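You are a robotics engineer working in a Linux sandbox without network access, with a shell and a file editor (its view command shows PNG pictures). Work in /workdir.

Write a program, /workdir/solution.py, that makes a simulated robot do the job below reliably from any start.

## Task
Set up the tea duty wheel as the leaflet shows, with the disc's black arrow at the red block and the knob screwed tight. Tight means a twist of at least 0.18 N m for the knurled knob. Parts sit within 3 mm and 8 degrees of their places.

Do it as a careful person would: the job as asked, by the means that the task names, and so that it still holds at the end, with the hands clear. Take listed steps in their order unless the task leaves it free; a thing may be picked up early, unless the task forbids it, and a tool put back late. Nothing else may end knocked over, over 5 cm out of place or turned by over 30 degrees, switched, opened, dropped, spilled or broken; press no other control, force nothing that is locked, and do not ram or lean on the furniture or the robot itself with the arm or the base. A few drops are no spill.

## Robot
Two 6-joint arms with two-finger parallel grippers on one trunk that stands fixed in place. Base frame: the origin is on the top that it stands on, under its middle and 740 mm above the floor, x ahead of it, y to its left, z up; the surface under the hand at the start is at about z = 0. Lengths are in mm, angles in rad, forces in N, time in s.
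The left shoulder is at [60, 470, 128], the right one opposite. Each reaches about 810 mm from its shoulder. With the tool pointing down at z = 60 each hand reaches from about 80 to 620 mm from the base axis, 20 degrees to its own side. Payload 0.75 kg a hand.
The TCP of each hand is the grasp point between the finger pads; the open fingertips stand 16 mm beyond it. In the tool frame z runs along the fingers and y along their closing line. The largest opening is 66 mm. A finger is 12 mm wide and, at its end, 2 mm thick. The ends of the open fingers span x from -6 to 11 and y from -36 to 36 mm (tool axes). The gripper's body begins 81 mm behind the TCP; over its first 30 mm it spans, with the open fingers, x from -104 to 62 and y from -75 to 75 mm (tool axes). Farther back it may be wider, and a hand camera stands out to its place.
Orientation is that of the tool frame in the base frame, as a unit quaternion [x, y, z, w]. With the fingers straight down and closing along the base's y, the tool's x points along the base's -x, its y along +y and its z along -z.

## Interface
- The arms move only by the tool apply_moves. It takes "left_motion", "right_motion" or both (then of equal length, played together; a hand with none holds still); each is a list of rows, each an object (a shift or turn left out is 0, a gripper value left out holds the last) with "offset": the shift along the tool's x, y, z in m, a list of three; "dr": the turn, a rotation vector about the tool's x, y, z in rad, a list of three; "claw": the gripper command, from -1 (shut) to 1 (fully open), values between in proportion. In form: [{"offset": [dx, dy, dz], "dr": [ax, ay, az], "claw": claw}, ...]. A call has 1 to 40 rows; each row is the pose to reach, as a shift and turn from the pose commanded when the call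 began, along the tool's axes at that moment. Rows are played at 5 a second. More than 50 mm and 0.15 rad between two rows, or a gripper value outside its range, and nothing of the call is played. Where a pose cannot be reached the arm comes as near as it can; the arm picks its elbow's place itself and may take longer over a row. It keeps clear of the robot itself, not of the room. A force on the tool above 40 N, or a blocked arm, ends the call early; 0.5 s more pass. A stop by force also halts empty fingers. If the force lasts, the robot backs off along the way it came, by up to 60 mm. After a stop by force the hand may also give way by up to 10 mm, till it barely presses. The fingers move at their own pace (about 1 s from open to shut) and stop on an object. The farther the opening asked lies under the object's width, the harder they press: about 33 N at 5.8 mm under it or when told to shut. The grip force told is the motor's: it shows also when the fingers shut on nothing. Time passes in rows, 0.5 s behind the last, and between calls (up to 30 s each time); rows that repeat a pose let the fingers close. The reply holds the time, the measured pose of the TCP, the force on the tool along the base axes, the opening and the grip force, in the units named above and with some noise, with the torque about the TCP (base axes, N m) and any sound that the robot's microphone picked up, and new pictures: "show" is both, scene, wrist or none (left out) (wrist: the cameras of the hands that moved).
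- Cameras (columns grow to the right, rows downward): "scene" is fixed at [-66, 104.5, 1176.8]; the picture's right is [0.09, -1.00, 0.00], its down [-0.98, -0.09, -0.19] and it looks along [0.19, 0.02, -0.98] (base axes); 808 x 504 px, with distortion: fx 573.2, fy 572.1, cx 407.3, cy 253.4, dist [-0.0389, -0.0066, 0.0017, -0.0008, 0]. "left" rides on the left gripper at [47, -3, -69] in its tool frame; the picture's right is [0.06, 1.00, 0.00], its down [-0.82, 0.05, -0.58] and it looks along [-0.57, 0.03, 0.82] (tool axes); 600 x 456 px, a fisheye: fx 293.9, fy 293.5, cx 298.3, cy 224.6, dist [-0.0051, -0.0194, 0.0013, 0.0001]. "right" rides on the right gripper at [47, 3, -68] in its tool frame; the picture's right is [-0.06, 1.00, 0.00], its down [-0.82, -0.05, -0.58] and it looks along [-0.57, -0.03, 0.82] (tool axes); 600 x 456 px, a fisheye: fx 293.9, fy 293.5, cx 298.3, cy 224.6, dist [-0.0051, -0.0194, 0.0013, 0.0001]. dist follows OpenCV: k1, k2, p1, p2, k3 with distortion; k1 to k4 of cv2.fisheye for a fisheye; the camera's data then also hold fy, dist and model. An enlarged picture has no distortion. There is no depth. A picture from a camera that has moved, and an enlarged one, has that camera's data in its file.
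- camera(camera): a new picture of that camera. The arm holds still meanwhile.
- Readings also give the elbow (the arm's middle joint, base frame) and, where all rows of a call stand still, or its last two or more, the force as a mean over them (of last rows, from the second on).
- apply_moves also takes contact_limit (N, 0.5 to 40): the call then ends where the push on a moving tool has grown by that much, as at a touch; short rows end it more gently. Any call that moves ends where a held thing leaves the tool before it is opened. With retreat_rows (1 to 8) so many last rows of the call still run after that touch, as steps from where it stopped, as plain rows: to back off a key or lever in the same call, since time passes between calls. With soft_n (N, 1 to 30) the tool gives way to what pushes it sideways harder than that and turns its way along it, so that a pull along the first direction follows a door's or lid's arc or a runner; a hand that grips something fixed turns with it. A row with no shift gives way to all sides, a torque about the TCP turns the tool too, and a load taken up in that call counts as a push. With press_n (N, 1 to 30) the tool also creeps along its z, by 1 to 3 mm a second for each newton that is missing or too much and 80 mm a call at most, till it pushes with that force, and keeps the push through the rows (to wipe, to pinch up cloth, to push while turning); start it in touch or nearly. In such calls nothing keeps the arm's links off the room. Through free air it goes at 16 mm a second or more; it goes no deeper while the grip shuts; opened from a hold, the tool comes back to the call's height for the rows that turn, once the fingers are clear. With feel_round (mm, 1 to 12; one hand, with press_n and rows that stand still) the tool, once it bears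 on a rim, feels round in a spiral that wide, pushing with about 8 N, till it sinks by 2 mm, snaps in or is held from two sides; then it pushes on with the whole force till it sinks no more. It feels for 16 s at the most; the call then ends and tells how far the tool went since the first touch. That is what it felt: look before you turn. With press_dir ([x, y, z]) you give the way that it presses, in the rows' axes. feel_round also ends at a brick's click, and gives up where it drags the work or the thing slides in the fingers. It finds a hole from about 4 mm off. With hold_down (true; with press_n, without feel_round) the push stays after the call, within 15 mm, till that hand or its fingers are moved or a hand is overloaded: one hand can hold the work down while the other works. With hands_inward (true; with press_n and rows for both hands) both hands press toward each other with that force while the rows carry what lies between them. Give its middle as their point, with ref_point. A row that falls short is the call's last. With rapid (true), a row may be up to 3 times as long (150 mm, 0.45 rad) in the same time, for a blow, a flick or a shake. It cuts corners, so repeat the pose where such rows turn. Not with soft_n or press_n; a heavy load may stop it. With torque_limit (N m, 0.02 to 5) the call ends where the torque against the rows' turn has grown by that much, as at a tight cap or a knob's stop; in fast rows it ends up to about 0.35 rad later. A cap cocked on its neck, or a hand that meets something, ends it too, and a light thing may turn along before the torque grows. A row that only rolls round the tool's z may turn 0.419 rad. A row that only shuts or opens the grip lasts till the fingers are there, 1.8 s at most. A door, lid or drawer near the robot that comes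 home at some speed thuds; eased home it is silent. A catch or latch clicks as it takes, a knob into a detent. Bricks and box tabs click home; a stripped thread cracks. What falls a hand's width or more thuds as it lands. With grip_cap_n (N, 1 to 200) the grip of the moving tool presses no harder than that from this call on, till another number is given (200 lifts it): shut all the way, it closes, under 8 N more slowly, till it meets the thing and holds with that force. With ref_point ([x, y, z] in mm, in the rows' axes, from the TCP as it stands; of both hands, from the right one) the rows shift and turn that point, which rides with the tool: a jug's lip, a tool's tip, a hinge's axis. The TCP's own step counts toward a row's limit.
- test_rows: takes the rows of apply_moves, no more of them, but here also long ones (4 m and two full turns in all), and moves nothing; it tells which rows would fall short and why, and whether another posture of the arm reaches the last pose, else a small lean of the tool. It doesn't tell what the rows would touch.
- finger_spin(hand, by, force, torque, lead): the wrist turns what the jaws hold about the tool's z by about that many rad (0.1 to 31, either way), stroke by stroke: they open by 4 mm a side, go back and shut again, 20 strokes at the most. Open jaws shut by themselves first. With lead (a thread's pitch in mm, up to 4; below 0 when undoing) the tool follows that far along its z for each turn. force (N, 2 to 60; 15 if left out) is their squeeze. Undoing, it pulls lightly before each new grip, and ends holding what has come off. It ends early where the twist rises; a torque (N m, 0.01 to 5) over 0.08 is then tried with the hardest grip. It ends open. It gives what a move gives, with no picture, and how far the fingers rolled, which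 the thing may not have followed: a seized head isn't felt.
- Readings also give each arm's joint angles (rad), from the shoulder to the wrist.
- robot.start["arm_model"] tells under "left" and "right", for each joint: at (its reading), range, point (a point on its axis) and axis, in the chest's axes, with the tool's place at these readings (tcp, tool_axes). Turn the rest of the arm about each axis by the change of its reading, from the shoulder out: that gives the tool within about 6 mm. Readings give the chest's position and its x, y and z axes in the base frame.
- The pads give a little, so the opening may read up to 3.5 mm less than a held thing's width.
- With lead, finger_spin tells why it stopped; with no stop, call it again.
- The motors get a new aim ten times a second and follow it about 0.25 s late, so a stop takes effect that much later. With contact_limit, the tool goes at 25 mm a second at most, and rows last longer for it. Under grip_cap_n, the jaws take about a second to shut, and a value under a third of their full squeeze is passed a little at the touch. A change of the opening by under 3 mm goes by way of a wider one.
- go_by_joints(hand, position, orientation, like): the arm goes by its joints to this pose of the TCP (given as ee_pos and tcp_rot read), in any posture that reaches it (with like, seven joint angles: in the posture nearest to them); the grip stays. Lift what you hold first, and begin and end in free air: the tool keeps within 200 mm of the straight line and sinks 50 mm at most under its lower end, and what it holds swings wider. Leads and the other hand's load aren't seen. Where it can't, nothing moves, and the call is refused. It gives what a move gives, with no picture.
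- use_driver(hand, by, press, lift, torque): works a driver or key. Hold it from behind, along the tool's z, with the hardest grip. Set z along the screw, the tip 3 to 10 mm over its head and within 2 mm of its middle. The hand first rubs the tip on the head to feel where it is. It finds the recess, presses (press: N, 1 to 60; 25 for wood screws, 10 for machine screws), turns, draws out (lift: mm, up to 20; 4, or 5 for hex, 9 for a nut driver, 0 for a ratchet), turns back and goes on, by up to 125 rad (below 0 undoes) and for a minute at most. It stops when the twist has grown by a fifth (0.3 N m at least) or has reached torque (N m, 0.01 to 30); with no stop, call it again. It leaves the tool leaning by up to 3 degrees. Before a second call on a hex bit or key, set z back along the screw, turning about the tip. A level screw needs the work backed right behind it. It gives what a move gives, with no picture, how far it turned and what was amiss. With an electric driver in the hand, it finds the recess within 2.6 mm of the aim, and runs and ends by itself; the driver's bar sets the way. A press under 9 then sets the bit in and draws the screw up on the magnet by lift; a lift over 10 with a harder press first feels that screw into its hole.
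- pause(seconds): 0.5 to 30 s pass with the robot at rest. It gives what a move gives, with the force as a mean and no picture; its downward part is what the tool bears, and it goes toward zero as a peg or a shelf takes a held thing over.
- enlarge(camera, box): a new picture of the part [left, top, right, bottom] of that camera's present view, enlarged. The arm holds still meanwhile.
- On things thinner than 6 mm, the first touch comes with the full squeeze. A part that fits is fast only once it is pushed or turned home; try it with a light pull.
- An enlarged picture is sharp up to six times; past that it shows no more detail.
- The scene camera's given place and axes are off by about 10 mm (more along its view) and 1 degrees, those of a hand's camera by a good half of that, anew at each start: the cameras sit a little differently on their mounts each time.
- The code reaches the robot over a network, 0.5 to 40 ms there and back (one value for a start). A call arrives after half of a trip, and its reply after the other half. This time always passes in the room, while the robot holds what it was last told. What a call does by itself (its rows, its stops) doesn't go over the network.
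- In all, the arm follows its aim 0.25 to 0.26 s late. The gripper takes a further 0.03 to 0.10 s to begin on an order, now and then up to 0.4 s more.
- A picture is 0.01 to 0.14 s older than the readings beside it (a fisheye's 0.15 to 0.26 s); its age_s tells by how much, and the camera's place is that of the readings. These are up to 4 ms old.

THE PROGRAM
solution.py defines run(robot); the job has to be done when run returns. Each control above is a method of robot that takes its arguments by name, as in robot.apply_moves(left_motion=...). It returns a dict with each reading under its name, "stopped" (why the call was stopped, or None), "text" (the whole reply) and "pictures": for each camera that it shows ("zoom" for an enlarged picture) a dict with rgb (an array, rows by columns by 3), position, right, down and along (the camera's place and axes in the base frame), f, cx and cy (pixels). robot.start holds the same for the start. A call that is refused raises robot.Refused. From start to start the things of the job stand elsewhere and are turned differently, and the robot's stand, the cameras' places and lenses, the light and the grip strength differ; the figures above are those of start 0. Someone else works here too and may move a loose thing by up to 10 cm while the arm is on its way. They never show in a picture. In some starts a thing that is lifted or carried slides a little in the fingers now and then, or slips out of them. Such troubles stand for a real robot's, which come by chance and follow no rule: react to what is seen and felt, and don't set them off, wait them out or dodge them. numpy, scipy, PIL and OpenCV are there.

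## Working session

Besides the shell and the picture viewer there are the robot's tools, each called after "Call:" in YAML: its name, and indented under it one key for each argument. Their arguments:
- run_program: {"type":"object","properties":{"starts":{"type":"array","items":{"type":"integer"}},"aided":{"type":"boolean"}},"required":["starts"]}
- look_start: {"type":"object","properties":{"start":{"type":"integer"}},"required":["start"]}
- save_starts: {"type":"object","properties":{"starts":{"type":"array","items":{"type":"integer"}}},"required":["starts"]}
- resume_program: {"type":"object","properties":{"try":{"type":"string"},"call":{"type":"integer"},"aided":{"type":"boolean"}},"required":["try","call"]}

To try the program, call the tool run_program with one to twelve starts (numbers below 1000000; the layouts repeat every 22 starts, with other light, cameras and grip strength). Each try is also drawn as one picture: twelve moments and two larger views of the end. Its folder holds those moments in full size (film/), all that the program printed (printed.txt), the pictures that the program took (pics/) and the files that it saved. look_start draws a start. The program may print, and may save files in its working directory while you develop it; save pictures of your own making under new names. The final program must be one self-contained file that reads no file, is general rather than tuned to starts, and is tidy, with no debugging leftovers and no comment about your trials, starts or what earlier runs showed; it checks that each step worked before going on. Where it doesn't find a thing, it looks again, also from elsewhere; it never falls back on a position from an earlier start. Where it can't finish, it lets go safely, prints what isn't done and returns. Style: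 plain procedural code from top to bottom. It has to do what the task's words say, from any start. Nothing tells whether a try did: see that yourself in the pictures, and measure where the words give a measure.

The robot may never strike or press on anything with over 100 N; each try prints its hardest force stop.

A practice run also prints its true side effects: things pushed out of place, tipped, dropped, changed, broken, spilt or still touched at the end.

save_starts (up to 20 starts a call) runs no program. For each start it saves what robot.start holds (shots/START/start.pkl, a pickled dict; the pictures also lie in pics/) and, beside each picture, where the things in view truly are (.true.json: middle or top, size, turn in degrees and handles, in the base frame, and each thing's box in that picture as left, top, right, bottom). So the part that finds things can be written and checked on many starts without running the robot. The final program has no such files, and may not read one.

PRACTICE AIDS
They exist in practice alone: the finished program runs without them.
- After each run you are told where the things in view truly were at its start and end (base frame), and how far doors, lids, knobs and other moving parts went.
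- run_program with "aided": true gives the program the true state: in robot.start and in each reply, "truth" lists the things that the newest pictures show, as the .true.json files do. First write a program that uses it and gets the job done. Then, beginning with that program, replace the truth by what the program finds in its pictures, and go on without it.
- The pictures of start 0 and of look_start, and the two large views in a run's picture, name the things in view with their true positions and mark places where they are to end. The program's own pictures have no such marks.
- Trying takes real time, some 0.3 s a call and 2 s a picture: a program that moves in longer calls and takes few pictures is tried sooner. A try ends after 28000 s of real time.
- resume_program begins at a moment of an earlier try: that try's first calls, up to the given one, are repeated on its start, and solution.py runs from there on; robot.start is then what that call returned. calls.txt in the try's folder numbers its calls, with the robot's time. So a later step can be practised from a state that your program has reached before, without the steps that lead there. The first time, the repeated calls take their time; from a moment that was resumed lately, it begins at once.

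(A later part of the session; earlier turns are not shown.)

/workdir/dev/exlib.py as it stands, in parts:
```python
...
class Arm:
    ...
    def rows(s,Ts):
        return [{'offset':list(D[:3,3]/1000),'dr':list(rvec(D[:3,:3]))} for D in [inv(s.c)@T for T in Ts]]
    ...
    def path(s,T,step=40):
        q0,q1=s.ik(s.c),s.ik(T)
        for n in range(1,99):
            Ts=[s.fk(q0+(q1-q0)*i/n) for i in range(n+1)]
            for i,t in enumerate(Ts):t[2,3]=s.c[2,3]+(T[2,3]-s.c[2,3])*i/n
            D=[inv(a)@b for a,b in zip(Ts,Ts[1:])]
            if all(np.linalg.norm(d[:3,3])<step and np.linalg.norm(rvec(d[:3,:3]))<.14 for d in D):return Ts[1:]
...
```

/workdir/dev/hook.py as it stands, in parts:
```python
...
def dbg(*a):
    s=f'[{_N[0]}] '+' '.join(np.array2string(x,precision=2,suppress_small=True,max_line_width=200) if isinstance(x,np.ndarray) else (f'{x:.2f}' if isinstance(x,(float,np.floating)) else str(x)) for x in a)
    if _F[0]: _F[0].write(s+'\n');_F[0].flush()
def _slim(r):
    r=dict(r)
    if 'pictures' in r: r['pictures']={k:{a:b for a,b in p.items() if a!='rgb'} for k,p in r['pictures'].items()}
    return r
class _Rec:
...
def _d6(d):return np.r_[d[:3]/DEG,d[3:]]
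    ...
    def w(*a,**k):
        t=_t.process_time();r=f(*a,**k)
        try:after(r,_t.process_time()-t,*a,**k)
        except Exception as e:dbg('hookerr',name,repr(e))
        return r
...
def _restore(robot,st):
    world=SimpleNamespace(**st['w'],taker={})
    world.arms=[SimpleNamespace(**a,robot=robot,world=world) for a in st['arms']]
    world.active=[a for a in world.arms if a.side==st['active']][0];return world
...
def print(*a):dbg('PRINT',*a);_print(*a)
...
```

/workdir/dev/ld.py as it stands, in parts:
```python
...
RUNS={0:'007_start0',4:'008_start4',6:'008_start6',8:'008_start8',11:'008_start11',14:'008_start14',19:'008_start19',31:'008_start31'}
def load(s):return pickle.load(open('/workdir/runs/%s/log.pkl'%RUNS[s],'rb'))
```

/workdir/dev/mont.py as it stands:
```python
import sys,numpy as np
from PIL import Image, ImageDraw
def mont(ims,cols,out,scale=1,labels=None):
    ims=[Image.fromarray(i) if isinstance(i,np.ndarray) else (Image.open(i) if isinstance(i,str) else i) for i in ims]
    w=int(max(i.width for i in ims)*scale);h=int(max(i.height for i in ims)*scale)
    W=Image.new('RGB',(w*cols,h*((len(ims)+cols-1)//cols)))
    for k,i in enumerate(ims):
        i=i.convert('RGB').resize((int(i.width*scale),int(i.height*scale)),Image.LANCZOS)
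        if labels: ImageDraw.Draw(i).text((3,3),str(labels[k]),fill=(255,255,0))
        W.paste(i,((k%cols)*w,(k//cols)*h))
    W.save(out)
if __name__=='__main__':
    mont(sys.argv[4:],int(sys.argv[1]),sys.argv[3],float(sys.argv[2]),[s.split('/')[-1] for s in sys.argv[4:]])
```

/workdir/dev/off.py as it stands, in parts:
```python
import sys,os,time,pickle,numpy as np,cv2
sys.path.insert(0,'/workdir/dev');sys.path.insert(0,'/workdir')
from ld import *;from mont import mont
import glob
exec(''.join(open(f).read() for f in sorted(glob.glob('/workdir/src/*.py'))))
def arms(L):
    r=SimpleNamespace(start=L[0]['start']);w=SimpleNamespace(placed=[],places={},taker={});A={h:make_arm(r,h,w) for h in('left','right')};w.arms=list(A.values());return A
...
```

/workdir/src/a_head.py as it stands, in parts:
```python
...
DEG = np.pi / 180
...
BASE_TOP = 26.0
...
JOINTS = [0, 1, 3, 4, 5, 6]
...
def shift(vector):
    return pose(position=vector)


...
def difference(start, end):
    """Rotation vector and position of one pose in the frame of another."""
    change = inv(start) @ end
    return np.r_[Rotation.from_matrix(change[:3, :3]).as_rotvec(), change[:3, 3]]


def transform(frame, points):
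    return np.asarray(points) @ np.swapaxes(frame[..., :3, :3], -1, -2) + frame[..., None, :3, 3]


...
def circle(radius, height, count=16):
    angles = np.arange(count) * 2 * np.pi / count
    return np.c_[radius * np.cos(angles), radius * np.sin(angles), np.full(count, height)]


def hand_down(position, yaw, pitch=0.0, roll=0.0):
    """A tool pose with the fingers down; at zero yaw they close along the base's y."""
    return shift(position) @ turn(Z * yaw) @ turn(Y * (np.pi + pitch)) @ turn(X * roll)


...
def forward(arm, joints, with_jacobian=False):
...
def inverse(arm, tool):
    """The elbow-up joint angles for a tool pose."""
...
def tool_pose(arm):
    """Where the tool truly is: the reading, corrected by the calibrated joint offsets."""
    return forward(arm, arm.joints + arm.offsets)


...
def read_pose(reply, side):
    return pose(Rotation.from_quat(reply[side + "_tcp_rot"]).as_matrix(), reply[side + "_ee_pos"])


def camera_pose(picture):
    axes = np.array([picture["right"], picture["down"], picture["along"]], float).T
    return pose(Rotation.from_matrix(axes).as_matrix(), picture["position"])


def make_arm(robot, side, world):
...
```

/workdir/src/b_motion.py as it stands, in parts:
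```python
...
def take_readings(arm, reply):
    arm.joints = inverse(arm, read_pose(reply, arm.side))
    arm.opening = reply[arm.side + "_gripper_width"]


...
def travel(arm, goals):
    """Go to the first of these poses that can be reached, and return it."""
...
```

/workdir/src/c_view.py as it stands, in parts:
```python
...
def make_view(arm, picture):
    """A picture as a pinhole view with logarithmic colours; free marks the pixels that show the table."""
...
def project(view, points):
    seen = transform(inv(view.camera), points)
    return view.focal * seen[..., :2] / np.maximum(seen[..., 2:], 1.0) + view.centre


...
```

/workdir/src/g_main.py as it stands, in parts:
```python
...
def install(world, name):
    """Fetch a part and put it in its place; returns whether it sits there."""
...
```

View /workdir/runs/009_start2/film.png

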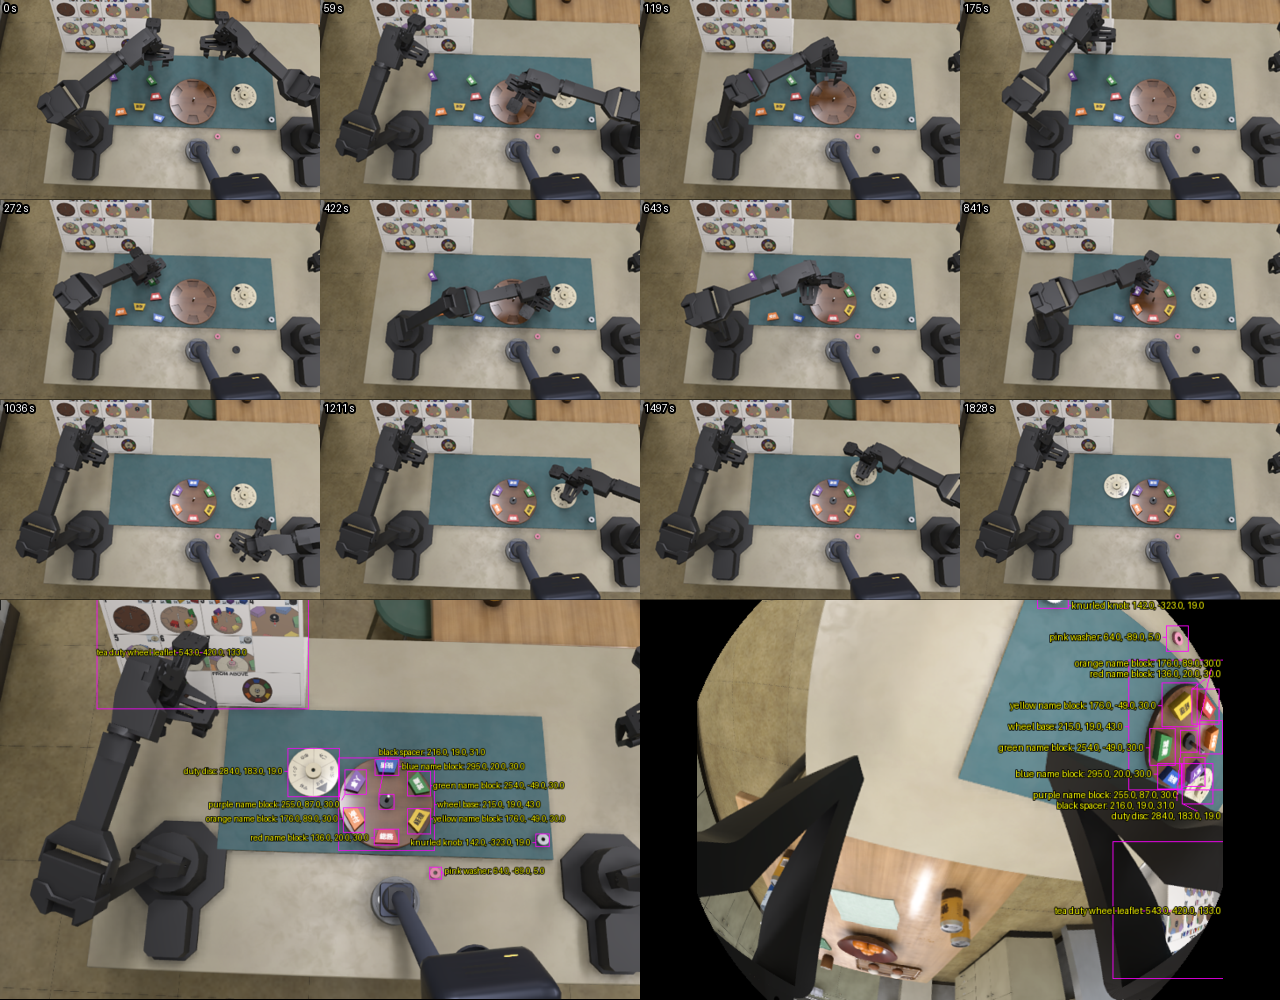

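```bash
cd /workdir; cat > dev/rp.py <<'E'
"""Replay of a recorded run with a mock robot."""
import sys,os,time,pickle,glob,json,numpy as np,cv2
from PIL import Image
sys.path.insert(0,'/workdir/dev')
from mont import mont
SRC=os.environ.get('SRC')
exec(open(SRC).read() if SRC else ''.join(open(f).read() for f in sorted(glob.glob('/workdir/src/*.py')))+open('/workdir/dev/hook.py').read())
_F[0]=sys.stdout
class Run:
    Refused=RuntimeError
    def __init__(s,name):
        s.dir=glob.glob(f'/workdir/runs/{name}*')[0];D=pickle.load(open(s.dir+'/log.pkl','rb'));s.log=[None]+D['log'];s.st=D['st'];s.start=D['start'];s.n=0
        for k,p in s.start['pictures'].items():p['rgb']=np.array(Image.open(f'{s.dir}/pics/000_{k}.png').convert('RGB'))
    def reply(s,n):
        r=dict(s.log[n][2])
        if r.get('pictures'):
            r['pictures']={k:dict(p,rgb=np.array(Image.open(glob.glob(f'{s.dir}/pics/{n:03d}_*.png')[0]).convert('RGB'))) for k,p in r['pictures'].items()}
        return r
    def world(s,tag):
        s.n=_N[0]=s.st[tag]['n'];return _restore(s,_cp.deepcopy(s.st[tag]))
    def side(s,n):
        k=s.log[n][1];return k.get('camera') or k.get('hand') or ('left' if 'left_motion' in k else 'right')
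    def view(s,w,n):
        arm=[a for a in w.arms if a.side==s.side(n)][0]
        m=n
        while arm.side+'_gripper_width' not in s.log[m][2]:m-=1
        take_readings(arm,s.log[m][2]);return make_view(arm,list(s.reply(n)['pictures'].values())[0])
    def __getattr__(s,name):
        def f(**k):
            s.n+=1;_N[0]=s.n
            assert s.log[s.n][0]==name,(s.n,name,s.log[s.n][0])
            return s.reply(s.n)
        return f
def rgb(view,mask=True):
    im=np.clip(np.exp(view.image)-8,0,255)
    if mask:im=np.where(view.free[...,None]>0,im,im*.6+[0,0,90])
    return np.ascontiguousarray(im.astype(np.uint8))
def show(fit,k=0,s=1):
    f=fit.found[k];im=cv2.resize(rgb(f.view),None,fx=s,fy=s,interpolation=cv2.INTER_CUBIC);o=sum(len(g.weight) for g in fit.found[:k])
    for p,m,v in zip(project(f.view,transform(fit.pose,f.points)),fit.matched[o:],f.visible):
        if v:cv2.circle(im,tuple(int(x) for x in (p+.5)*s),2,(0,255,0) if m else (255,0,255),-1)
    return im
np.set_printoptions(precision=2,suppress=True,linewidth=200)
E
cat > /tmp/a.py <<'E'
exec(open('/workdir/dev/rp.py').read())
R=Run('009');w=R.world('survey');_F[0]=None
f0=follow;rows=[]
def follow(arm,path,touching=False):
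    j0=arm.joints.copy();a0=arm.aim.copy();t0=tool_pose(arm)
    f0(arm,path,touching)
    rows.append((R.n,j0,a0,path[-1],arm.aim.copy(),arm.joints.copy(),touching,tool_pose(arm)[:3,3],forward(arm,path[-1]+arm.offsets)[:3,3]))
for n in ['green','yellow']:install(w,n)
np.set_printoptions(precision=1)
for n,j0,a0,g,a,j,t,p,pg in rows:
    if 277<n<298 or 334<n<369:print(n,'want',(g-j0)*1e3,'moved',(j-j0)*1e3,'lead',(a-j)*1e3,'err',p-pg,'T'*t)
E
./py /tmp/a.py; ls runs/009_start2/pics | sed -n '7,12p;$p'
```

```text
007_right.json
007_right.png
018_right.json
018_right.png
029_right.json
029_right.png
995_zoom.pngTraceback (most recent call last):
  File "/tmp/a.py", line 8, in <module>
    for n in ['green','yellow']:install(w,n)
                                ~~~~~~~^^^^^
  File "<string>", line 1387, in w
  File "<string>", line 1332, in install
  File "<string>", line 968, in locate
  File "<string>", line 952, in look_at
  File "<string>", line 423, in take_closeup
  File "<string>", line 32, in f
  File "<string>", line 17, in reply
IndexError: list index out of range
```

```bash
cd /workdir; sed -n '1,10p;248,262p' runs/009_start2/calls.txt; ls runs/009_start2/pics | grep png | sort -n | sed -n '1,8p;30,42p' | tr '\n' ' '; ls runs/009_start2/pics | grep -c png; cat runs/009_start2/pics/995_zoom.json | head -c 600
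```

```text
1 0.1 s test_rows
2 3.5 s apply_moves
3 3.5 s test_rows
4 6.3 s apply_moves
5 7.3 s pause
6 7.3 s camera
7 8.7 s test_rows
8 8.8 s test_rows
9 8.8 s test_rows
10 8.9 s test_rows
248 229.8 s camera
249 240.2 s test_rows
250 244.2 s apply_moves
251 245.3 s apply_moves
252 245.9 s test_rows
253 249.6 s apply_moves
254 250.7 s pause
255 250.7 s enlarge
256 251.2 s test_rows
257 256.3 s apply_moves
258 257.3 s pause
259 257.4 s enlarge
260 260.8 s test_rows
261 260.9 s test_rows
262 263.2 s apply_moves
000_left.png 000_right.png 000_scene.png 007_right.png 018_right.png 029_right.png 039_right.png 049_right.png 253_right.png 257_right.png 261_right.png 266_right.png 270_right.png 275_right.png 283_zoom.png 288_zoom.png 294_zoom.png 305_zoom.png 307_left.png 312_zoom.png 335_left.png 183
{"position": [273.4, 33.0, 175.1], "right": [0.121, -0.9921, -0.0331], "down": [-0.7989, -0.1171, 0.5899], "along": [-0.5891, -0.0449, -0.8068], "f": 761.1, "cx": 311.4, "cy": 583.7, "age_s": 0.192}
```

```bash
cd /workdir; python3 - <<'E'
p='/workdir/dev/rp.py';s=open(p).read()
s=s.replace("        for k,p in s.start['pictures'].items()","        F=sorted([f for f in glob.glob(s.dir+'/pics/*.png') if not os.path.basename(f).startswith('000_')],key=lambda f:int(os.path.basename(f).split('_')[0]))\n        P=[n for n in range(1,len(s.log)) if s.log[n][2].get('pictures')];s.file=dict(zip(P[::-1],F[::-1]));s.pics=P\n        for k,p in s.start['pictures'].items()",1)
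s=s.replace("glob.glob(f'{s.dir}/pics/{n:03d}_*.png')[0]","s.file[n]")
open(p,'w').write(s)
E
./py /tmp/a.py
```

```text
279 want [ 74.3  43.2 -79.9  -7.8  40.8  76.1] moved [ 67.3  47.8 -86.1  -7.8  40.9  69.1] lead [ 4.2 -6.1 -5.1 -3.3  4.5  7.6] err [ 4.   0.4 -0.7] 
280 want [  7.   -1.4  80.    0.  -77.1   7.8] moved [  9.    1.   69.3  -5.9 -66.8  13.3] lead [  2.1  -8.4  17.5   2.6 -10.8   2.1] err [ 0.1 -0.1  1.9] 
283 want [ -0.6   6.   11.    1.8 -13.7  -5.2] moved [  0.2   6.6  12.7   3.5 -17.  -11.9] lead [-2.1 -9.1 15.7  5.1 -7.5  3.7] err [-0.7 -0.5 -0.9] 
284 want [ 0.   0.   0.  -3.8  1.2  7.6] moved [-0.3  7.8 -5.3 -3.2 15.3 14.3] lead [ -1.7 -16.9  21.    0.2 -16.4   2. ] err [-0.7  2.  -2.7] 
285 want [ -0.5  -8.4   3.5   1.4 -11.9  -7.7] moved [  0.5 -16.7   9.5   4.3 -22.5 -10.4] lead [ -2.7 -37.1  15.    1.6 -10.9  -0.4] err [-0.6 -1.6  2.8] 
286 want [-0.9  8.2 -6.  -2.9 10.7  2.7] moved [-1.6  5.7 -7.2 -4.7  9.1  3. ] lead [-2.  -6.2  4.3 -0.9 -4.2  4.5] err [ 0.9 -0.4  1.8] 
287 want [ 0.7  2.5  1.2  1.8  1.6 -0.3] moved [ 0.2  2.4  6.1 -0.6 -0.5  2.2] lead [ 1.9 -6.1 11.3  5.7 -2.   2. ] err [ 0.5  0.9 -1.4] 
288 want [ 0.5  0.1 -4.9  2.4  2.1 -2.5] moved [  0.4   4.7 -14.    3.7  11.7  -5.6] lead [  2.  -10.7   8.5   4.5 -11.6   0.1] err [-0.2  0.1  0.2] 
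289 want [  0.1  -1.7  25.4  -1.3 -28.8   3.5] moved [  0.4  -1.8  31.1   0.2 -31.3   0.6] lead [  1.7 -39.   14.7  -1.3 -14.2   8. ] err [-0.7  0.6 -1.6] 
290 want [-0.3  0.2 -5.7 -1.5  2.5  2.9] moved [-1.4 -0.5 -2.6 -1.6 -1.1  4.5] lead [ -0.7 -38.4  -0.3  -1.2  -5.4   6.4] err [ 0.6  0.2 -0.6] 
291 want [ 0.   0.   0.   2.7  0.4 -2.9] moved [ 0.8 -1.8  0.6 -1.7 -1.   2.8] lead [ -1.5 -36.7  -0.9   7.5  -4.1  -4.4] err [ 0.5 -0.1  0.8] 
292 want [ 0.   0.   0.   2.5  1.4 -4.7] moved [ -0.8  -2.   -0.1  10.   -1.  -13.7] lead [ -0.6 -34.7  -0.8  -0.1  -1.7   4.6] err [-0.7 -1.   1.1] 
293 want [ 1.1  4.4 -3.6 -8.2  5.6  9.2] moved [  0.1   1.2  -6.8 -11.9   6.6  11.1] lead [ 3.7 -3.   2.5 -0.6 -2.7  7.8] err [ 1.5 -0.2  2.8] 
294 want [ 1.   3.2  3.2  3.7 -1.  -1.9] moved [ 1.1  9.1  7.8  2.7 -0.7  1. ] lead [ 3.6 -9.   9.8  4.7 -8.  -0.3] err [-0.4  1.5 -4.7] 
295 want [-0.1 -5.9 -4.6  1.1 -0.3 -2.9] moved [-0.2 -7.1 -4.7  5.3 -3.8 -4.5] lead [  3.7 -36.3  -2.1   0.5  -4.4   1.3] err [-0.5 -1.   0.6] 
296 want [ 0.   0.   0.  -4.   4.1  1.5] moved [ 1.4 -8.1  0.7 -7.9  6.7  3.8] lead [  2.3 -28.3  -2.8   0.1  -1.9   4.1] err [-0.1  0.2  4.3] 
297 want [ -1.3  14.6  21.2   3.6 -30.3  -1.8] moved [ -1.4  20.6  18.8   4.8 -25.    0.4] lead [ -1.   -5.9  11.5   3.2 -12.3  -3.2] err [-0.5  0.8 -2.7] T
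336 want [ -82.5  160.2 -280.2   45.8  161.7  -92. ] moved [ -83.1  166.9 -293.4   45.6  171.2  -92.3] lead [-1.8 -5.8  0.4  7.  -3.  -4.7] err [ 0.5 -0.7  0.4] 
337 want [  0.6   6.1  78.3   0.4 -87.2  -2.9] moved [  0.6   5.6  78.1  -0.6 -86.5  -1.1] lead [-1.8 -5.3 12.5  8.  -8.8 -6.5] err [0.2 0.1 0.3] 
340 want [  2.1  15.9 -10.7  -3.5   7.6   0.6] moved [  3.2  17.4 -10.1  -5.5   7.7   3.3] lead [ 0.5 -6.9  0.   5.8 -3.8 -4.2] err [-0.2  0.2 -1. ] 
341 want [ -1.1   3.2  12.9   2.1 -18.2  -3.5] moved [ -0.5  -0.4  23.5   9.6 -24.4 -11.1] lead [-3.4 -3.4  1.2  2.5 -2.7 -1.7] err [-2.   0.7 -1.2] 
342 want [ -0.6   3.5 -10.7  -7.5   6.2   7.6] moved [  0.5   0.5  -6.6 -11.1   1.8  12.7] lead [ -4.5  -0.3 -14.8   1.9   6.8  -1.7] err [ 0.2 -0.   0.4] 
343 want [ -1.   10.7  14.1   3.7 -21.4  -6.1] moved [-0.8  6.6 -1.   0.6 -7.2 -7.5] lead [ -4.7   3.7  12.1   9.2 -12.5  -5.5] err [ 0.8 -1.1  6.6] T
344 want [ -0.2   6.7  20.4   3.1 -22.2   1. ] moved [  0.2  -4.   10.4   1.5 -12.8   7.8] lead [-4.9 10.3  7.1  7.7 -7.7 -8.5] err [ 0.5 -1.4  8.6] T
345 want [ -0.  -13.7 -42.3  -0.2  56.    2.1] moved [ -0.3  -7.5 -50.6   0.5  60.8  -2. ] lead [ -4.2 -34.3  -6.5   5.5   1.9   2.4] err [ 0.2 -0.6 -0.9] 
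348 want [  58.3 -137.6  173.4    4.   -29.5   54.9] moved [  56.2 -137.7  168.6    5.   -20.2   54.5] lead [  1.3 -31.9  10.1   4.5 -12.5   2.8] err [0.7 0.8 1.5] 
354 want [ -65.4  137.2 -243.1   15.9  112.2  -59.2] moved [ -64.9  132.4 -238.4   14.4  104.3  -61.6] lead [-2.5 -1.8 -6.4  6.   0.5  0.1] err [ 0.2 -0.7  1.1] 
355 want [ -0.5  15.9  64.2   1.6 -72.   -2.3] moved [ -0.8  22.3  57.1   0.7 -67.7   0.2] lead [-2.1 -8.3 12.6  6.9 -8.9 -2.4] err [ 0.5 -0.4 -1.4] 
358 want [-1.6  9.5 -2.4  8.1  3.2 -9.6] moved [ -0.9   2.8   2.1   7.3  -2.4 -11.9] lead [-2.9 -1.7 -3.7  7.7  1.8 -0.1] err [-0.1 -0.5  2.2] 
359 want [-0.7  6.7 -4.5  0.8  5.6  2.3] moved [-0.6  5.8 -1.   0.8  2.3  3.2] lead [-3.  -0.8 -7.2  7.7  5.1  4.2] err [-0.1  0.1 -0.6] 
360 want [ -0.1   5.3  10.4   0.1 -14.9  -2.1] moved [ 0.5  8.   8.  -1.1 -9.7 -0.3] lead [-3.7 -3.5  7.   8.9 -5.1 -2.7] err [-0.3  0.6 -0.7] 
361 want [ 0.   0.   0.  -0.5 -3.5 -0.7] moved [-1.1  0.7  0.9  1.6 -0.5 -1.3] lead [-2.6 -4.2  6.1  2.5 -8.1 -2.1] err [-0.1  0.8 -0.5] 
362 want [ 0.4 -3.4  1.5 -0.5 -4.6 -0.4] moved [-0.2 -0.1 -1.2  1.  -0.4 -0.2] lead [  1.4 -35.4   8.8   1.1 -12.3  -2.3] err [-0.1  0.4 -0.9] 
363 want [ 0.   0.   0.  -0.  -2.3 -0.9] moved [  1.   -1.5   1.5  -1.3 -10.   -1.2] lead [  0.4 -33.9   7.2   2.5  -4.6  -2. ] err [ 0.1 -1.3  0.2] 
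364 want [ 0.   0.   0.  -1.1  6.4  1.6] moved [-0.2  0.3 -1.1 -1.5 15.9  2.5] lead [  0.6 -34.2   8.4   2.8  -9.1   2.2] err [-0.3  1.6  0.3] 
365 want [ 0.   0.   0.   0.8 -8.3 -1.1] moved [ 0.1 -2.6  2.8  0.4 -9.1 -0.2] lead [  0.4 -31.6   5.6   7.4 -13.4  -3.7] err [-0.1  0.3  0.6] 
366 want [ 0.   0.   0.   0.  -1.5 -0.8] moved [ 0.4  0.7 -0.6  0.5 -9.1  0. ] lead [  0.  -32.3   6.2   7.   -5.8  -4.5] err [ 0.1 -1.6 -0.3] 
367 want [ 0.   0.   0.  -1.4  7.9 -0.2] moved [ 0.  -0.8  0.3 -3.5 10.4 -5.6] lead [ -0.  -31.5   5.8   4.8  -3.2   0.8] err [0.2 0.6 0.3] 
368 want [ -0.8   7.8  18.4   4.2 -28.2   2.5] moved [ -0.4   3.3   6.7   5.  -17.8  19. ] lead [ -3.8   0.9  17.5   8.2 -18.7 -10.6] err [-0.1 -1.2  5.9] T
```

```bash
cd /workdir; cat > /tmp/a.py <<'E'
exec(open('/workdir/dev/rp.py').read())
R=Run('009');w=R.world('survey');_F[0]=None
arm=w.arms[1];np.set_printoptions(precision=1)
print(R.log[285][2]['text'])
for n in range(279,298):
    nm,k,r=R.log[n]
    if 'left_ee_pos' in r:
        j=np.array(r['left_joint angles'])[JOINTS]
        print(n,nm,r['left_ee_pos'],r['left_tcp_rot'],j*1e3,(inverse(arm,read_pose(r,'left'))-j)*1e3, _d6(difference(forward(arm,j),read_pose(r,'left'))))
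    elif r.get('pictures'):
        p=list(r['pictures'].values())[0];print(n,nm,(inverse(arm,camera_pose(p)@inv(arm.given_mount))-j)*1e3)
print('right arm at rest')
for n in range(279,298):
    nm,k,r=R.log[n]
    if 'right_ee_pos' in r:print(n,r['right_ee_pos'],r['right_tcp_rot'],r['right_joint angles'])
E
./py /tmp/a.py
```

```text
time: 289.5
left_ee_pos: [263.5, -42.4, 69.5]
left_tcp_rot: [-0.284, 0.959, 0.017, 0.001]
left_ft_force: [5.5, -13.1, 0.3]
left_mean force: [4.86, -12.38, 0.09]
left_wrist_torque: [0.09, 0.13, 0.0]
left_gripper_width: 29.1
left_gripper_force: 24.3
left_joint angles: [1.194, 0.815, 0.0, 0.827, -0.003, 1.532, 1.77]
left_elbow: [154.8, 229.0, 290.9]
right_ee_pos: [290.8, -399.1, 289.1]
right_tcp_rot: [-0.167, 0.986, -0.003, -0.002]
right_ft_force: [0.7, 0.1, 0.3]
right_mean force: [0.6, 0.15, 0.01]
right_wrist_torque: [0.01, 0.0, 0.01]
right_gripper_width: 66.0
right_gripper_force: 0.0
right_joint angles: [0.302, -0.365, 0.0, 1.737, -0.005, 1.775, -0.035]
right_elbow: [11.0, -484.9, 430.2]
left joints allow a turn about the tool's z of: [4.712, -1.222]
chest position: [0.1, -0.0, 128.1]
chest axes: [[1.0, 0.0, 0.0], [0.0, 1.0, 0.0], [0.0, 0.0, 1.0]]
279 apply_moves [268.0, -40.4, 95.1] [-0.286, 0.958, 0.02, 0.0] [1185.  815.  744.   -3. 1623. 1765.] [ 0.1 -0.9 -0.5  0.1  0.6 -0.5] [ 0.   0.   0.   0.1  0.  -0.6]
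280 apply_moves [264.1, -40.9, 73.8] [-0.288, 0.958, 0.022, 0.003] [1194.  815.  812.   -9. 1557. 1777.] [ 0.2  0.1  0.8  0.2 -0.2  0.8] [-0.   0.  -0.   0.1  0.2  0.3]
281 pause [264.1, -40.8, 73.4] [-0.288, 0.958, 0.022, 0.003] [1194.  817.  812.   -9. 1557. 1777.] [ 0.1 -2.3  2.9  0.2 -1.9  0.8] [ 0.1  0.  -0.   0.1  0.2 -0.4]
282 enlarge [-0.3  1.5 -4.7 -0.   1.6  0.9]
283 apply_moves [263.4, -41.3, 65.9] [-0.282, 0.959, 0.023, 0.001] [1194.  820.  827.   -3. 1538. 1766.] [ 0.3  1.3  0.6 -2.3  0.1 -0.1] [-0.1 -0.2  0.  -0.3  0.1  0.9]
284 apply_moves [263.3, -38.8, 63.3] [-0.289, 0.957, 0.032, 0.002] [1194.  827.  824.   -9. 1552. 1780.] [-0.   2.2 -1.6  0.5  1.3  0.2] [-0.1  0.  -0.   0.1  0.   0.7]
285 apply_moves [263.5, -42.4, 69.5] [-0.284, 0.959, 0.017, 0.001] [1194.  815.  827.   -3. 1532. 1770.] [ 0.5 -2.5  4.8 -1.1 -1.2 -0.2] [-0.  -0.1  0.  -0.1  0.7  0.1]
286 apply_moves [265.0, -41.2, 68.5] [-0.286, 0.958, 0.021, 0.003] [1192.  819.  826.   -9. 1539. 1773.] [ 0.8 -0.8 -1.3  0.2  0.8 -0.2] [ 0.1  0.   0.1  0.5 -0.  -0.8]
287 apply_moves [264.5, -39.9, 65.4] [-0.287, 0.958, 0.025, 0.003] [1192.  820.  833.   -9. 1539. 1773.] [ 1.   0.6 -2.2 -0.4  0.3  2. ] [ 0.1 -0.  -0.1  0.6 -0.3 -0.3]
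288 apply_moves [263.8, -40.7, 67.0] [-0.284, 0.958, 0.026, 0.001] [1194.  827.  815.   -5. 1552. 1770.] [-0.6 -1.7  1.8 -0.8 -1.  -0.6] [ 0.1 -0.   0.  -0.5  0.  -0.4]
289 apply_moves [263.3, -40.2, 58.7] [-0.284, 0.958, 0.025, 0.001] [1194.  824.  848.   -5. 1518. 1770.] [-0.1 -0.5 -0.1 -0.6  1.7 -0. ] [-0.1 -0.  -0.  -0.2  0.3 -0.3]
290 apply_moves [264.6, -40.6, 59.7] [-0.287, 0.958, 0.023, 0.002] [1194.  824.  845.   -9. 1518. 1775.] [-1.5 -1.   0.3  1.9  0.6 -0.5] [-0.   0.1 -0.1 -0.5  0.  -0.5]
291 apply_moves [264.6, -40.8, 60.5] [-0.288, 0.958, 0.022, 0.003] [1192.  822.  845.   -9. 1518. 1775.] [ 1.3 -0.8  0.9  0.1 -0.4  2.3] [ 0.   0.  -0.1  0.7  0.2 -0.2]
292 apply_moves [263.3, -41.7, 61.6] [-0.282, 0.959, 0.02, -0.002] [1192.  820.  843.    0. 1518. 1765.] [ 0.4 -0.7  2.7  1.2 -1.4 -1.4] [-0.   0.1  0.1  0.4  0.4  0.4]
293 apply_moves [265.5, -41.0, 63.0] [-0.287, 0.958, 0.021, 0.004] [1192.  820.  838.  -12. 1524. 1775.] [ 0.6  0.4  0.9  1.2 -0.8 -0.3] [-0.   0.1  0.   0.5  0.2  0.5]
294 apply_moves [263.6, -39.3, 55.7] [-0.287, 0.958, 0.029, 0.002] [1194.  829.  846.   -7. 1522. 1773.] [-0.3  0.6  0.8 -1.1  0.5  2.7] [-0.1 -0.1 -0.2 -0.4  0.2  0.6]
295 apply_moves [263.6, -41.8, 60.9] [-0.285, 0.958, 0.021, 0.0] [1194.  822.  841.   -3. 1520. 1772.] [-0.6  0.5  1.1  0.2 -1.3 -0.8] [-0.   0.   0.  -0.3 -0.1  0.6]
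296 apply_moves [264.0, -40.6, 65.2] [-0.286, 0.958, 0.021, 0.004] [1194.  817.  840.  -10. 1527. 1775.] [ 0.8 -2.6  2.9 -0.7 -1.7  0. ] [ 0.1 -0.   0.   0.3  0.2 -0.6]
297 apply_moves [263.5, -39.9, 48.2] [-0.287, 0.958, 0.028, 0.001] [1194.  838.  857.   -5. 1504. 1773.] [-0.5 -3.   4.6 -1.  -3.6  2.5] [ 0.1 -0.  -0.2 -0.5  0.  -0.3]
right arm at rest
279 [290.9, -399.1, 289.0] [-0.167, 0.986, -0.003, -0.002] [0.302, -0.365, 0.0, 1.737, -0.005, 1.775, -0.035]
280 [290.9, -399.1, 289.0] [-0.167, 0.986, -0.003, -0.002] [0.302, -0.365, 0.0, 1.737, -0.005, 1.775, -0.035]
281 [290.8, -399.1, 289.1] [-0.167, 0.986, -0.003, -0.002] [0.302, -0.365, 0.0, 1.737, -0.005, 1.775, -0.035]
283 [290.8, -399.1, 289.1] [-0.167, 0.986, -0.003, -0.002] [0.302, -0.365, 0.0, 1.737, -0.005, 1.775, -0.035]
284 [290.8, -399.1, 289.1] [-0.167, 0.986, -0.003, -0.002] [0.302, -0.365, 0.0, 1.737, -0.005, 1.775, -0.035]
285 [290.8, -399.1, 289.1] [-0.167, 0.986, -0.003, -0.002] [0.302, -0.365, 0.0, 1.737, -0.005, 1.775, -0.035]
286 [290.8, -399.1, 289.1] [-0.167, 0.986, -0.003, -0.002] [0.302, -0.365, 0.0, 1.737, -0.005, 1.775, -0.035]
287 [290.7, -399.1, 289.1] [-0.167, 0.986, -0.003, -0.002] [0.302, -0.365, 0.0, 1.737, -0.005, 1.775, -0.035]
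288 [290.7, -399.1, 289.1] [-0.167, 0.986, -0.003, -0.002] [0.302, -0.365, 0.0, 1.737, -0.005, 1.775, -0.035]
289 [290.7, -399.1, 289.2] [-0.167, 0.986, -0.003, -0.002] [0.302, -0.367, 0.0, 1.738, -0.005, 1.775, -0.035]
290 [290.7, -399.1, 289.2] [-0.167, 0.986, -0.003, -0.002] [0.302, -0.367, 0.0, 1.738, -0.005, 1.775, -0.035]
291 [290.7, -399.1, 289.2] [-0.167, 0.986, -0.003, -0.002] [0.302, -0.367, 0.0, 1.738, -0.005, 1.775, -0.035]
292 [290.7, -399.1, 289.2] [-0.167, 0.986, -0.003, -0.002] [0.302, -0.367, 0.0, 1.738, -0.005, 1.775, -0.035]
293 [290.7, -399.1, 289.2] [-0.167, 0.986, -0.003, -0.002] [0.302, -0.367, 0.0, 1.738, -0.005, 1.775, -0.035]
294 [290.7, -399.1, 289.2] [-0.167, 0.986, -0.003, -0.002] [0.302, -0.367, 0.0, 1.738, -0.005, 1.775, -0.035]
295 [290.5, -398.9, 289.1] [-0.167, 0.986, -0.003, -0.002] [0.302, -0.367, 0.0, 1.738, -0.005, 1.775, -0.035]
296 [290.5, -398.9, 289.1] [-0.167, 0.986, -0.003, -0.002] [0.302, -0.367, 0.0, 1.738, -0.005, 1.775, -0.035]
297 [290.5, -398.9, 289.2] [-0.167, 0.986, -0.003, -0.002] [0.302, -0.367, 0.0, 1.738, -0.005, 1.775, -0.035]
```

```bash
cd /workdir; cat > /tmp/body.py <<'E'
def BODY(robot):
    world = SimpleNamespace(base=shift([210, 0, BASE_TOP]), placed=[], places={}, taker={})
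    world.arms = [make_arm(robot, side, world) for side in ("right", "left")]
    arm=world.arms[0]
    travel(arm,[hand_down([230,30,125],30*DEG)])
    def mv(tag,*steps,n=3):
        # steps: world-frame shifts (mm) relative to the present aim
        T=forward(arm,arm.aim);p0=tool_pose(arm)
        rows=[{'offset':(T[:3,:3].T@np.array(s,float)/1000).tolist()} for s in steps];rows+=[rows[-1]]*n
        r=robot.apply_moves(right_motion=rows);take_readings(arm,r);arm.aim=inverse(arm,shift(steps[-1])@T)
        dbg(tag,np.array(steps[-1],float),'moved',(tool_pose(arm)-p0)[:3,3],'off',(tool_pose(arm)-forward(arm,arm.aim))[:3,3],'lead',np.round((arm.aim-arm.joints)*1e3))
    for k in range(3):mv('zero',[0,0,0])
    for k in range(8):mv('x',[.5,0,0])
    for k in range(8):mv('y',[0,.5,0])
    for k in range(8):mv('z',[0,0,-1])
    for k in range(4):mv('bounce',[0,0,20],[0,0,10],[0,0,0])
    for k in range(6):mv('bounce x',[0,0,20],[.5,0,10],[.5,0,0])
    for k in range(6):mv('bounce y',[0,0,20],[0,.5,10],[0,.5,0])
    for k in range(3):mv('zero',[0,0,0])
E
./mk /tmp/body.py
```

```text
(no output)
```

Call:
run_program:
  starts: [2]

```text
start 2: the program ran to its end; ended at 71 s after 48 calls; force stops 0; side effects: none; picture: runs/010_start2/film.png
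truly, at the start (base frame, mm): wheel base middle [215.0, 20.0, 43.0], turned -90.0 degrees; red name block middle [230.0, 185.0, 23.0], turned -82.0 degrees; yellow name block middle [180.0, 255.0, 23.0], turned 89.0 degrees; green name block middle [303.0, 209.0, 23.0], turned 38.0 degrees; blue name block middle [132.0, 170.0, 23.0], turned 75.0 degrees; purple name block middle [320.0, 386.0, 23.0], turned 29.0 degrees; orange name block middle [156.0, 335.0, 23.0], turned -80.0 degrees; black spacer middle [10.0, -169.0, 5.0], turned -142.0 degrees; duty disc middle [250.0, -210.0, 19.0], turned 131.0 degrees; pink washer middle [64.0, -89.0, 5.0], turned 170.0 degrees; knurled knob middle [142.0, -323.0, 19.0], turned 93.0 degrees; teal work board middle [270.0, 20.0, 5.0], turned -90.0 degrees; tea duty wheel leaflet middle [543.0, 420.0, 133.0], turned -90.0 degrees
truly, at the end (base frame, mm): wheel base middle [215.0, 20.0, 43.0], turned -90.0 degrees; red name block middle [230.0, 185.0, 23.0], turned -82.0 degrees; yellow name block middle [180.0, 255.0, 23.0], turned 89.0 degrees; green name block middle [303.0, 209.0, 23.0], turned 38.0 degrees; blue name block middle [132.0, 170.0, 23.0], turned 75.0 degrees; purple name block middle [320.0, 386.0, 23.0], turned 29.0 degrees; orange name block middle [156.0, 335.0, 23.0], turned -80.0 degrees; black spacer middle [10.0, -169.0, 5.0], turned -142.0 degrees; duty disc middle [250.0, -210.0, 19.0], turned 131.0 degrees; pink washer middle [64.0, -89.0, 5.0], turned 170.0 degrees; knurled knob middle [142.0, -323.0, 19.0], turned 93.0 degrees; teal work board middle [270.0, 20.0, 5.0], turned -90.0 degrees; tea duty wheel leaflet middle [543.0, 420.0, 133.0], turned -90.0 degrees
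calls 48 wall 63 cpu 1
```

```bash
cd /workdir; cat $(ls -d runs/* | tail -1)/dbg.txt
```

```text
[3] zero [0. 0. 0.] moved [ 0.  -0.1 -0.3] off [-0.62  0.19 -3.44] lead [-1. -5. -3. -1.  3. -7.]
[4] zero [0. 0. 0.] moved [-0.  -0.2 -0.5] off [-0.62 -0.01 -3.94] lead [-1. -6. -3. -0.  2. -7.]
[5] zero [0. 0. 0.] moved [-0.  -0.1 -0.3] off [-0.62 -0.11 -4.24] lead [-0. -6. -3. -2.  2. -6.]
[6] x [0.5 0.  0. ] moved [-0.   0.  -0.1] off [-1.12 -0.11 -4.34] lead [-1. -6. -5. -2.  3. -7.]
[7] x [0.5 0.  0. ] moved [ 0.1  0.1 -0.1] off [-1.52 -0.01 -4.44] lead [-2. -6. -5. -2.  3. -8.]
[8] x [0.5 0.  0. ] moved [ 0.1  0.  -0. ] off [-1.92 -0.01 -4.44] lead [-3. -5. -6. -2.  3. -9.]
[9] x [0.5 0.  0. ] moved [-0.1  0.3 -0.7] off [-2.52  0.29 -5.14] lead [-4. -7. -5. -1.  3. -8.]
[10] x [0.5 0.  0. ] moved [ 0.5 -0.1 -0.1] off [-2.52  0.19 -5.24] lead [-5. -6. -8.  1.  5. -9.]
[11] x [0.5 0.  0. ] moved [ 0.7 -0.3 -0.2] off [-2.32 -0.11 -5.44] lead [ -5.  -5. -10.   1.   7.  -7.]
[12] x [0.5 0.  0. ] moved [ 0.1  0.  -0.1] off [-2.72 -0.11 -5.54] lead [ -5.  -4. -12.   1.   7.  -9.]
[13] x [0.5 0.  0. ] moved [ 0.5 -0.2  0.3] off [-2.72 -0.31 -5.24] lead [ -5.  -3. -12.   1.   7.  -7.]
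[14] y [0.  0.5 0. ] moved [ 0.  -0.2  0.3] off [-2.72 -1.01 -4.94] lead [ -4.  -2. -12.   1.   4.  -6.]
[15] y [0.  0.5 0. ] moved [ 0.1  0.1 -0.1] off [-2.62 -1.41 -5.04] lead [ -4.  -1. -16.   1.   5.  -6.]
[16] y [0.  0.5 0. ] moved [ 0.9  0.9 -0.6] off [-1.72 -1.01 -5.64] lead [ -3.  -4. -12.   1.   5.  -5.]
[17] y [0.  0.5 0. ] moved [0.6 0.8 0.4] off [-1.12 -0.71 -5.24] lead [-2. -6. -7.  1.  2. -4.]
[18] y [0.  0.5 0. ] moved [0.2 0.1 0. ] off [-0.92 -1.11 -5.24] lead [-1. -5. -9.  1.  3. -3.]
[19] y [0.  0.5 0. ] moved [-0.2  0.4 -0.6] off [-1.12 -1.21 -5.84] lead [ -1.  -4. -13.   1.   6.  -4.]
[20] y [0.  0.5 0. ] moved [0.1 0.2 0.1] off [-1.02 -1.51 -5.74] lead [ -1.  -3. -15.   1.   6.  -3.]
[21] y [0.  0.5 0. ] moved [0.1 0.1 0.1] off [-0.92 -1.91 -5.64] lead [ -1.  -1. -17.   1.   7.  -3.]
[22] z [ 0.  0. -1.] moved [ 0.1  0.2 -1. ] off [-0.82 -1.71 -5.64] lead [ -1.  -2. -15.   1.   6.  -3.]
[23] z [ 0.  0. -1.] moved [ 0.1  0.2 -0.2] off [-0.72 -1.51 -4.84] lead [ -1.  -3. -11.   1.   3.  -3.]
[24] z [ 0.  0. -1.] moved [-0.   0.1 -0.2] off [-0.72 -1.41 -4.04] lead [-1. -3. -7.  1. -0. -3.]
[25] z [ 0.  0. -1.] moved [ 0.6  1.  -0.3] off [-0.12 -0.41 -3.34] lead [ 0. -5. -3.  0.  1. -4.]
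[26] z [ 0.  0. -1.] moved [ 0.   0.2 -1. ] off [-0.12 -0.21 -3.34] lead [-0. -3. -6.  1.  5. -4.]
[27] z [ 0.  0. -1.] moved [-0.   0.3 -0.7] off [-0.12  0.09 -3.04] lead [-0. -4. -2.  1.  3. -4.]
[28] z [ 0.  0. -1.] moved [ 0.  -0.1 -0.4] off [-0.12 -0.01 -2.44] lead [-0. -4. -1.  1.  1. -4.]
[29] z [ 0.  0. -1.] moved [ 0.2  0.1 -0.6] off [ 0.08  0.09 -2.04] lead [-0. -5.  1.  1. -0. -4.]
[30] bounce [0. 0. 0.] moved [0.3 0.7 2.1] off [0.38 0.79 0.06] lead [-0. -5.  9.  1. -5. -4.]
[31] bounce [0. 0. 0.] moved [ 0.1 -0.2 -2.2] off [ 0.48  0.59 -2.14] lead [ 0. -7.  6.  1. -2. -4.]
[32] bounce [0. 0. 0.] moved [-0.4 -1.1 -3.3] off [ 0.08 -0.51 -5.44] lead [ 1. -8. -4. -0.  3. -1.]
[33] bounce [0. 0. 0.] moved [0.1 0.2 0.1] off [ 0.18 -0.31 -5.34] lead [ 1. -9. -2. -0.  2. -1.]
[34] bounce x [0.5 0.  0. ] moved [-0.   0.3  1.5] off [-0.32 -0.01 -3.84] lead [ 0. -8.  1. -2. -1. -2.]
[35] bounce x [0.5 0.  0. ] moved [0.3 0.1 0.7] off [-0.52  0.09 -3.14] lead [-1. -6.  1.  0. -1. -5.]
[36] bounce x [0.5 0.  0. ] moved [0.2 0.9 1. ] off [-0.82  0.99 -2.14] lead [-2. -6.  3. -1.  1. -4.]
[37] bounce x [0.5 0.  0. ] moved [ 0.9  0.2 -1. ] off [-0.42  1.19 -3.14] lead [-1. -7.  3. -1.  3. -3.]
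[38] bounce x [0.5 0.  0. ] moved [ 0.8 -2.  -2. ] off [-0.12 -0.81 -5.14] lead [-0. -5. -8.  1.  5. -2.]
[39] bounce x [0.5 0.  0. ] moved [ 0.2 -0.1 -0.2] off [-0.42 -0.91 -5.34] lead [ -1.  -4. -11.   1.   7.  -3.]
[40] bounce y [0.  0.5 0. ] moved [0.4 1.4 3.3] off [-0.02 -0.01 -2.04] lead [-0. -4.  0.  1.  0. -2.]
[41] bounce y [0.  0.5 0. ] moved [0.4 0.5 0.6] off [ 0.38 -0.01 -1.44] lead [ 1. -3.  0. -1.  1. -1.]
[42] bounce y [0.  0.5 0. ] moved [ 0.   0.1 -0.7] off [ 0.38 -0.41 -2.14] lead [ 1. -1. -5. -1.  4. -1.]
[43] bounce y [0.  0.5 0. ] moved [0.3 1.5 1.3] off [ 0.68  0.59 -0.84] lead [ 1. -6.  8. -1. -4. -1.]
[44] bounce y [0.  0.5 0. ] moved [-0.1 -0.4 -3. ] off [ 0.58 -0.31 -3.84] lead [ 1. -6. -1.  0.  1. -1.]
[45] bounce y [0.  0.5 0. ] moved [0.1 0.3 1. ] off [ 0.68 -0.51 -2.84] lead [ 1. -3. -5.  1.  4. -1.]
[46] zero [0. 0. 0.] moved [ 0.  -0.1 -0.4] off [ 0.68 -0.61 -3.24] lead [ 1. -2. -7.  1.  5. -1.]
[47] zero [0. 0. 0.] moved [0.1 0.2 0. ] off [ 0.78 -0.41 -3.24] lead [ 1. -3. -5.  1.  4. -1.]
[48] zero [0. 0. 0.] moved [ 0.  -0.1 -0.3] off [ 0.78 -0.51 -3.54] lead [ 1. -5. -3.  2.  3. -1.]
```

```bash
cd /workdir; cat > /tmp/a.py <<'E'
exec(open('/workdir/dev/rp.py').read())
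R=Run('009');w=R.world('survey');_F[0]=None
f0=fit_pose;F={}
def fit_pose(*a,**k):
    r=f0(*a,**k);F[R.n]=r;return r
for n in ['green','yellow']:install(w,n)
mont([show(F[334])[:,180:780],show(F[339]),show(F[375]),show(F[476])],2,'/tmp/o.png',1)
E
./py /tmp/a.py
```

```text
(no output)
```

View /tmp/o.png

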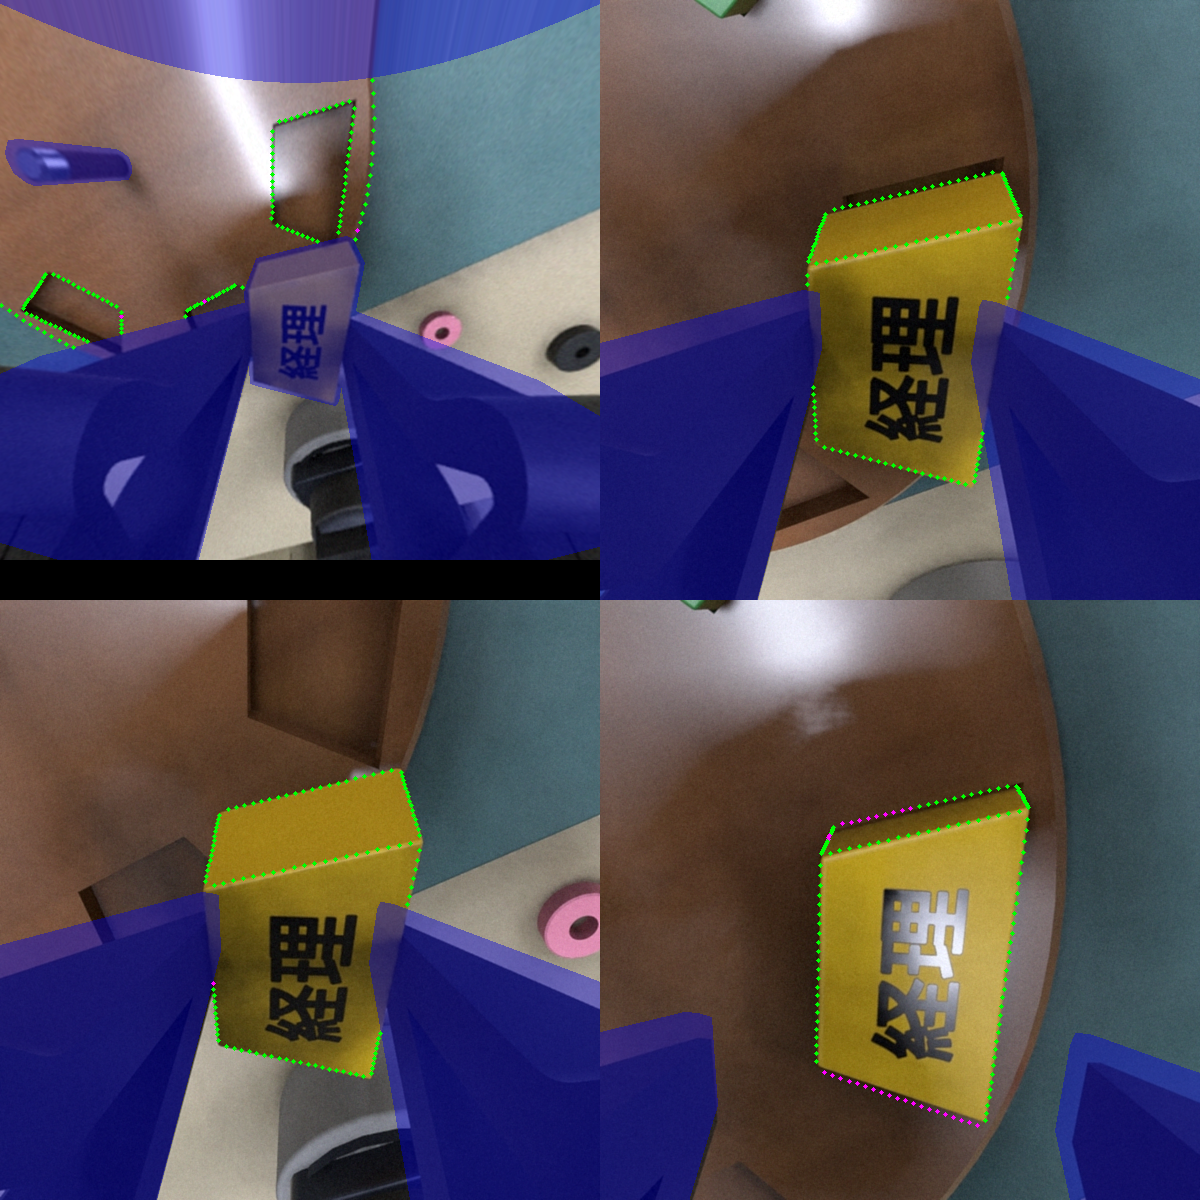

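```bash
cd /workdir; cat > /tmp/a.py <<'E'
exec(open('/workdir/dev/rp.py').read())
R=Run('009')
a=R.reply(339)['pictures']['zoom']['rgb'];b=R.reply(476)['pictures']['zoom']['rgb'];c=R.reply(282)['pictures']['zoom']['rgb']
g=lambda x:np.uint8(255*(x/255.)**.7)
mont([g(a[140:290,190:440]),g(a[370:520,180:430]),g(b[160:310,200:450]),g(c[140:290,190:440])],2,'/tmp/o.png',2.4)
E
./py /tmp/a.py
```

```text
(no output)
```

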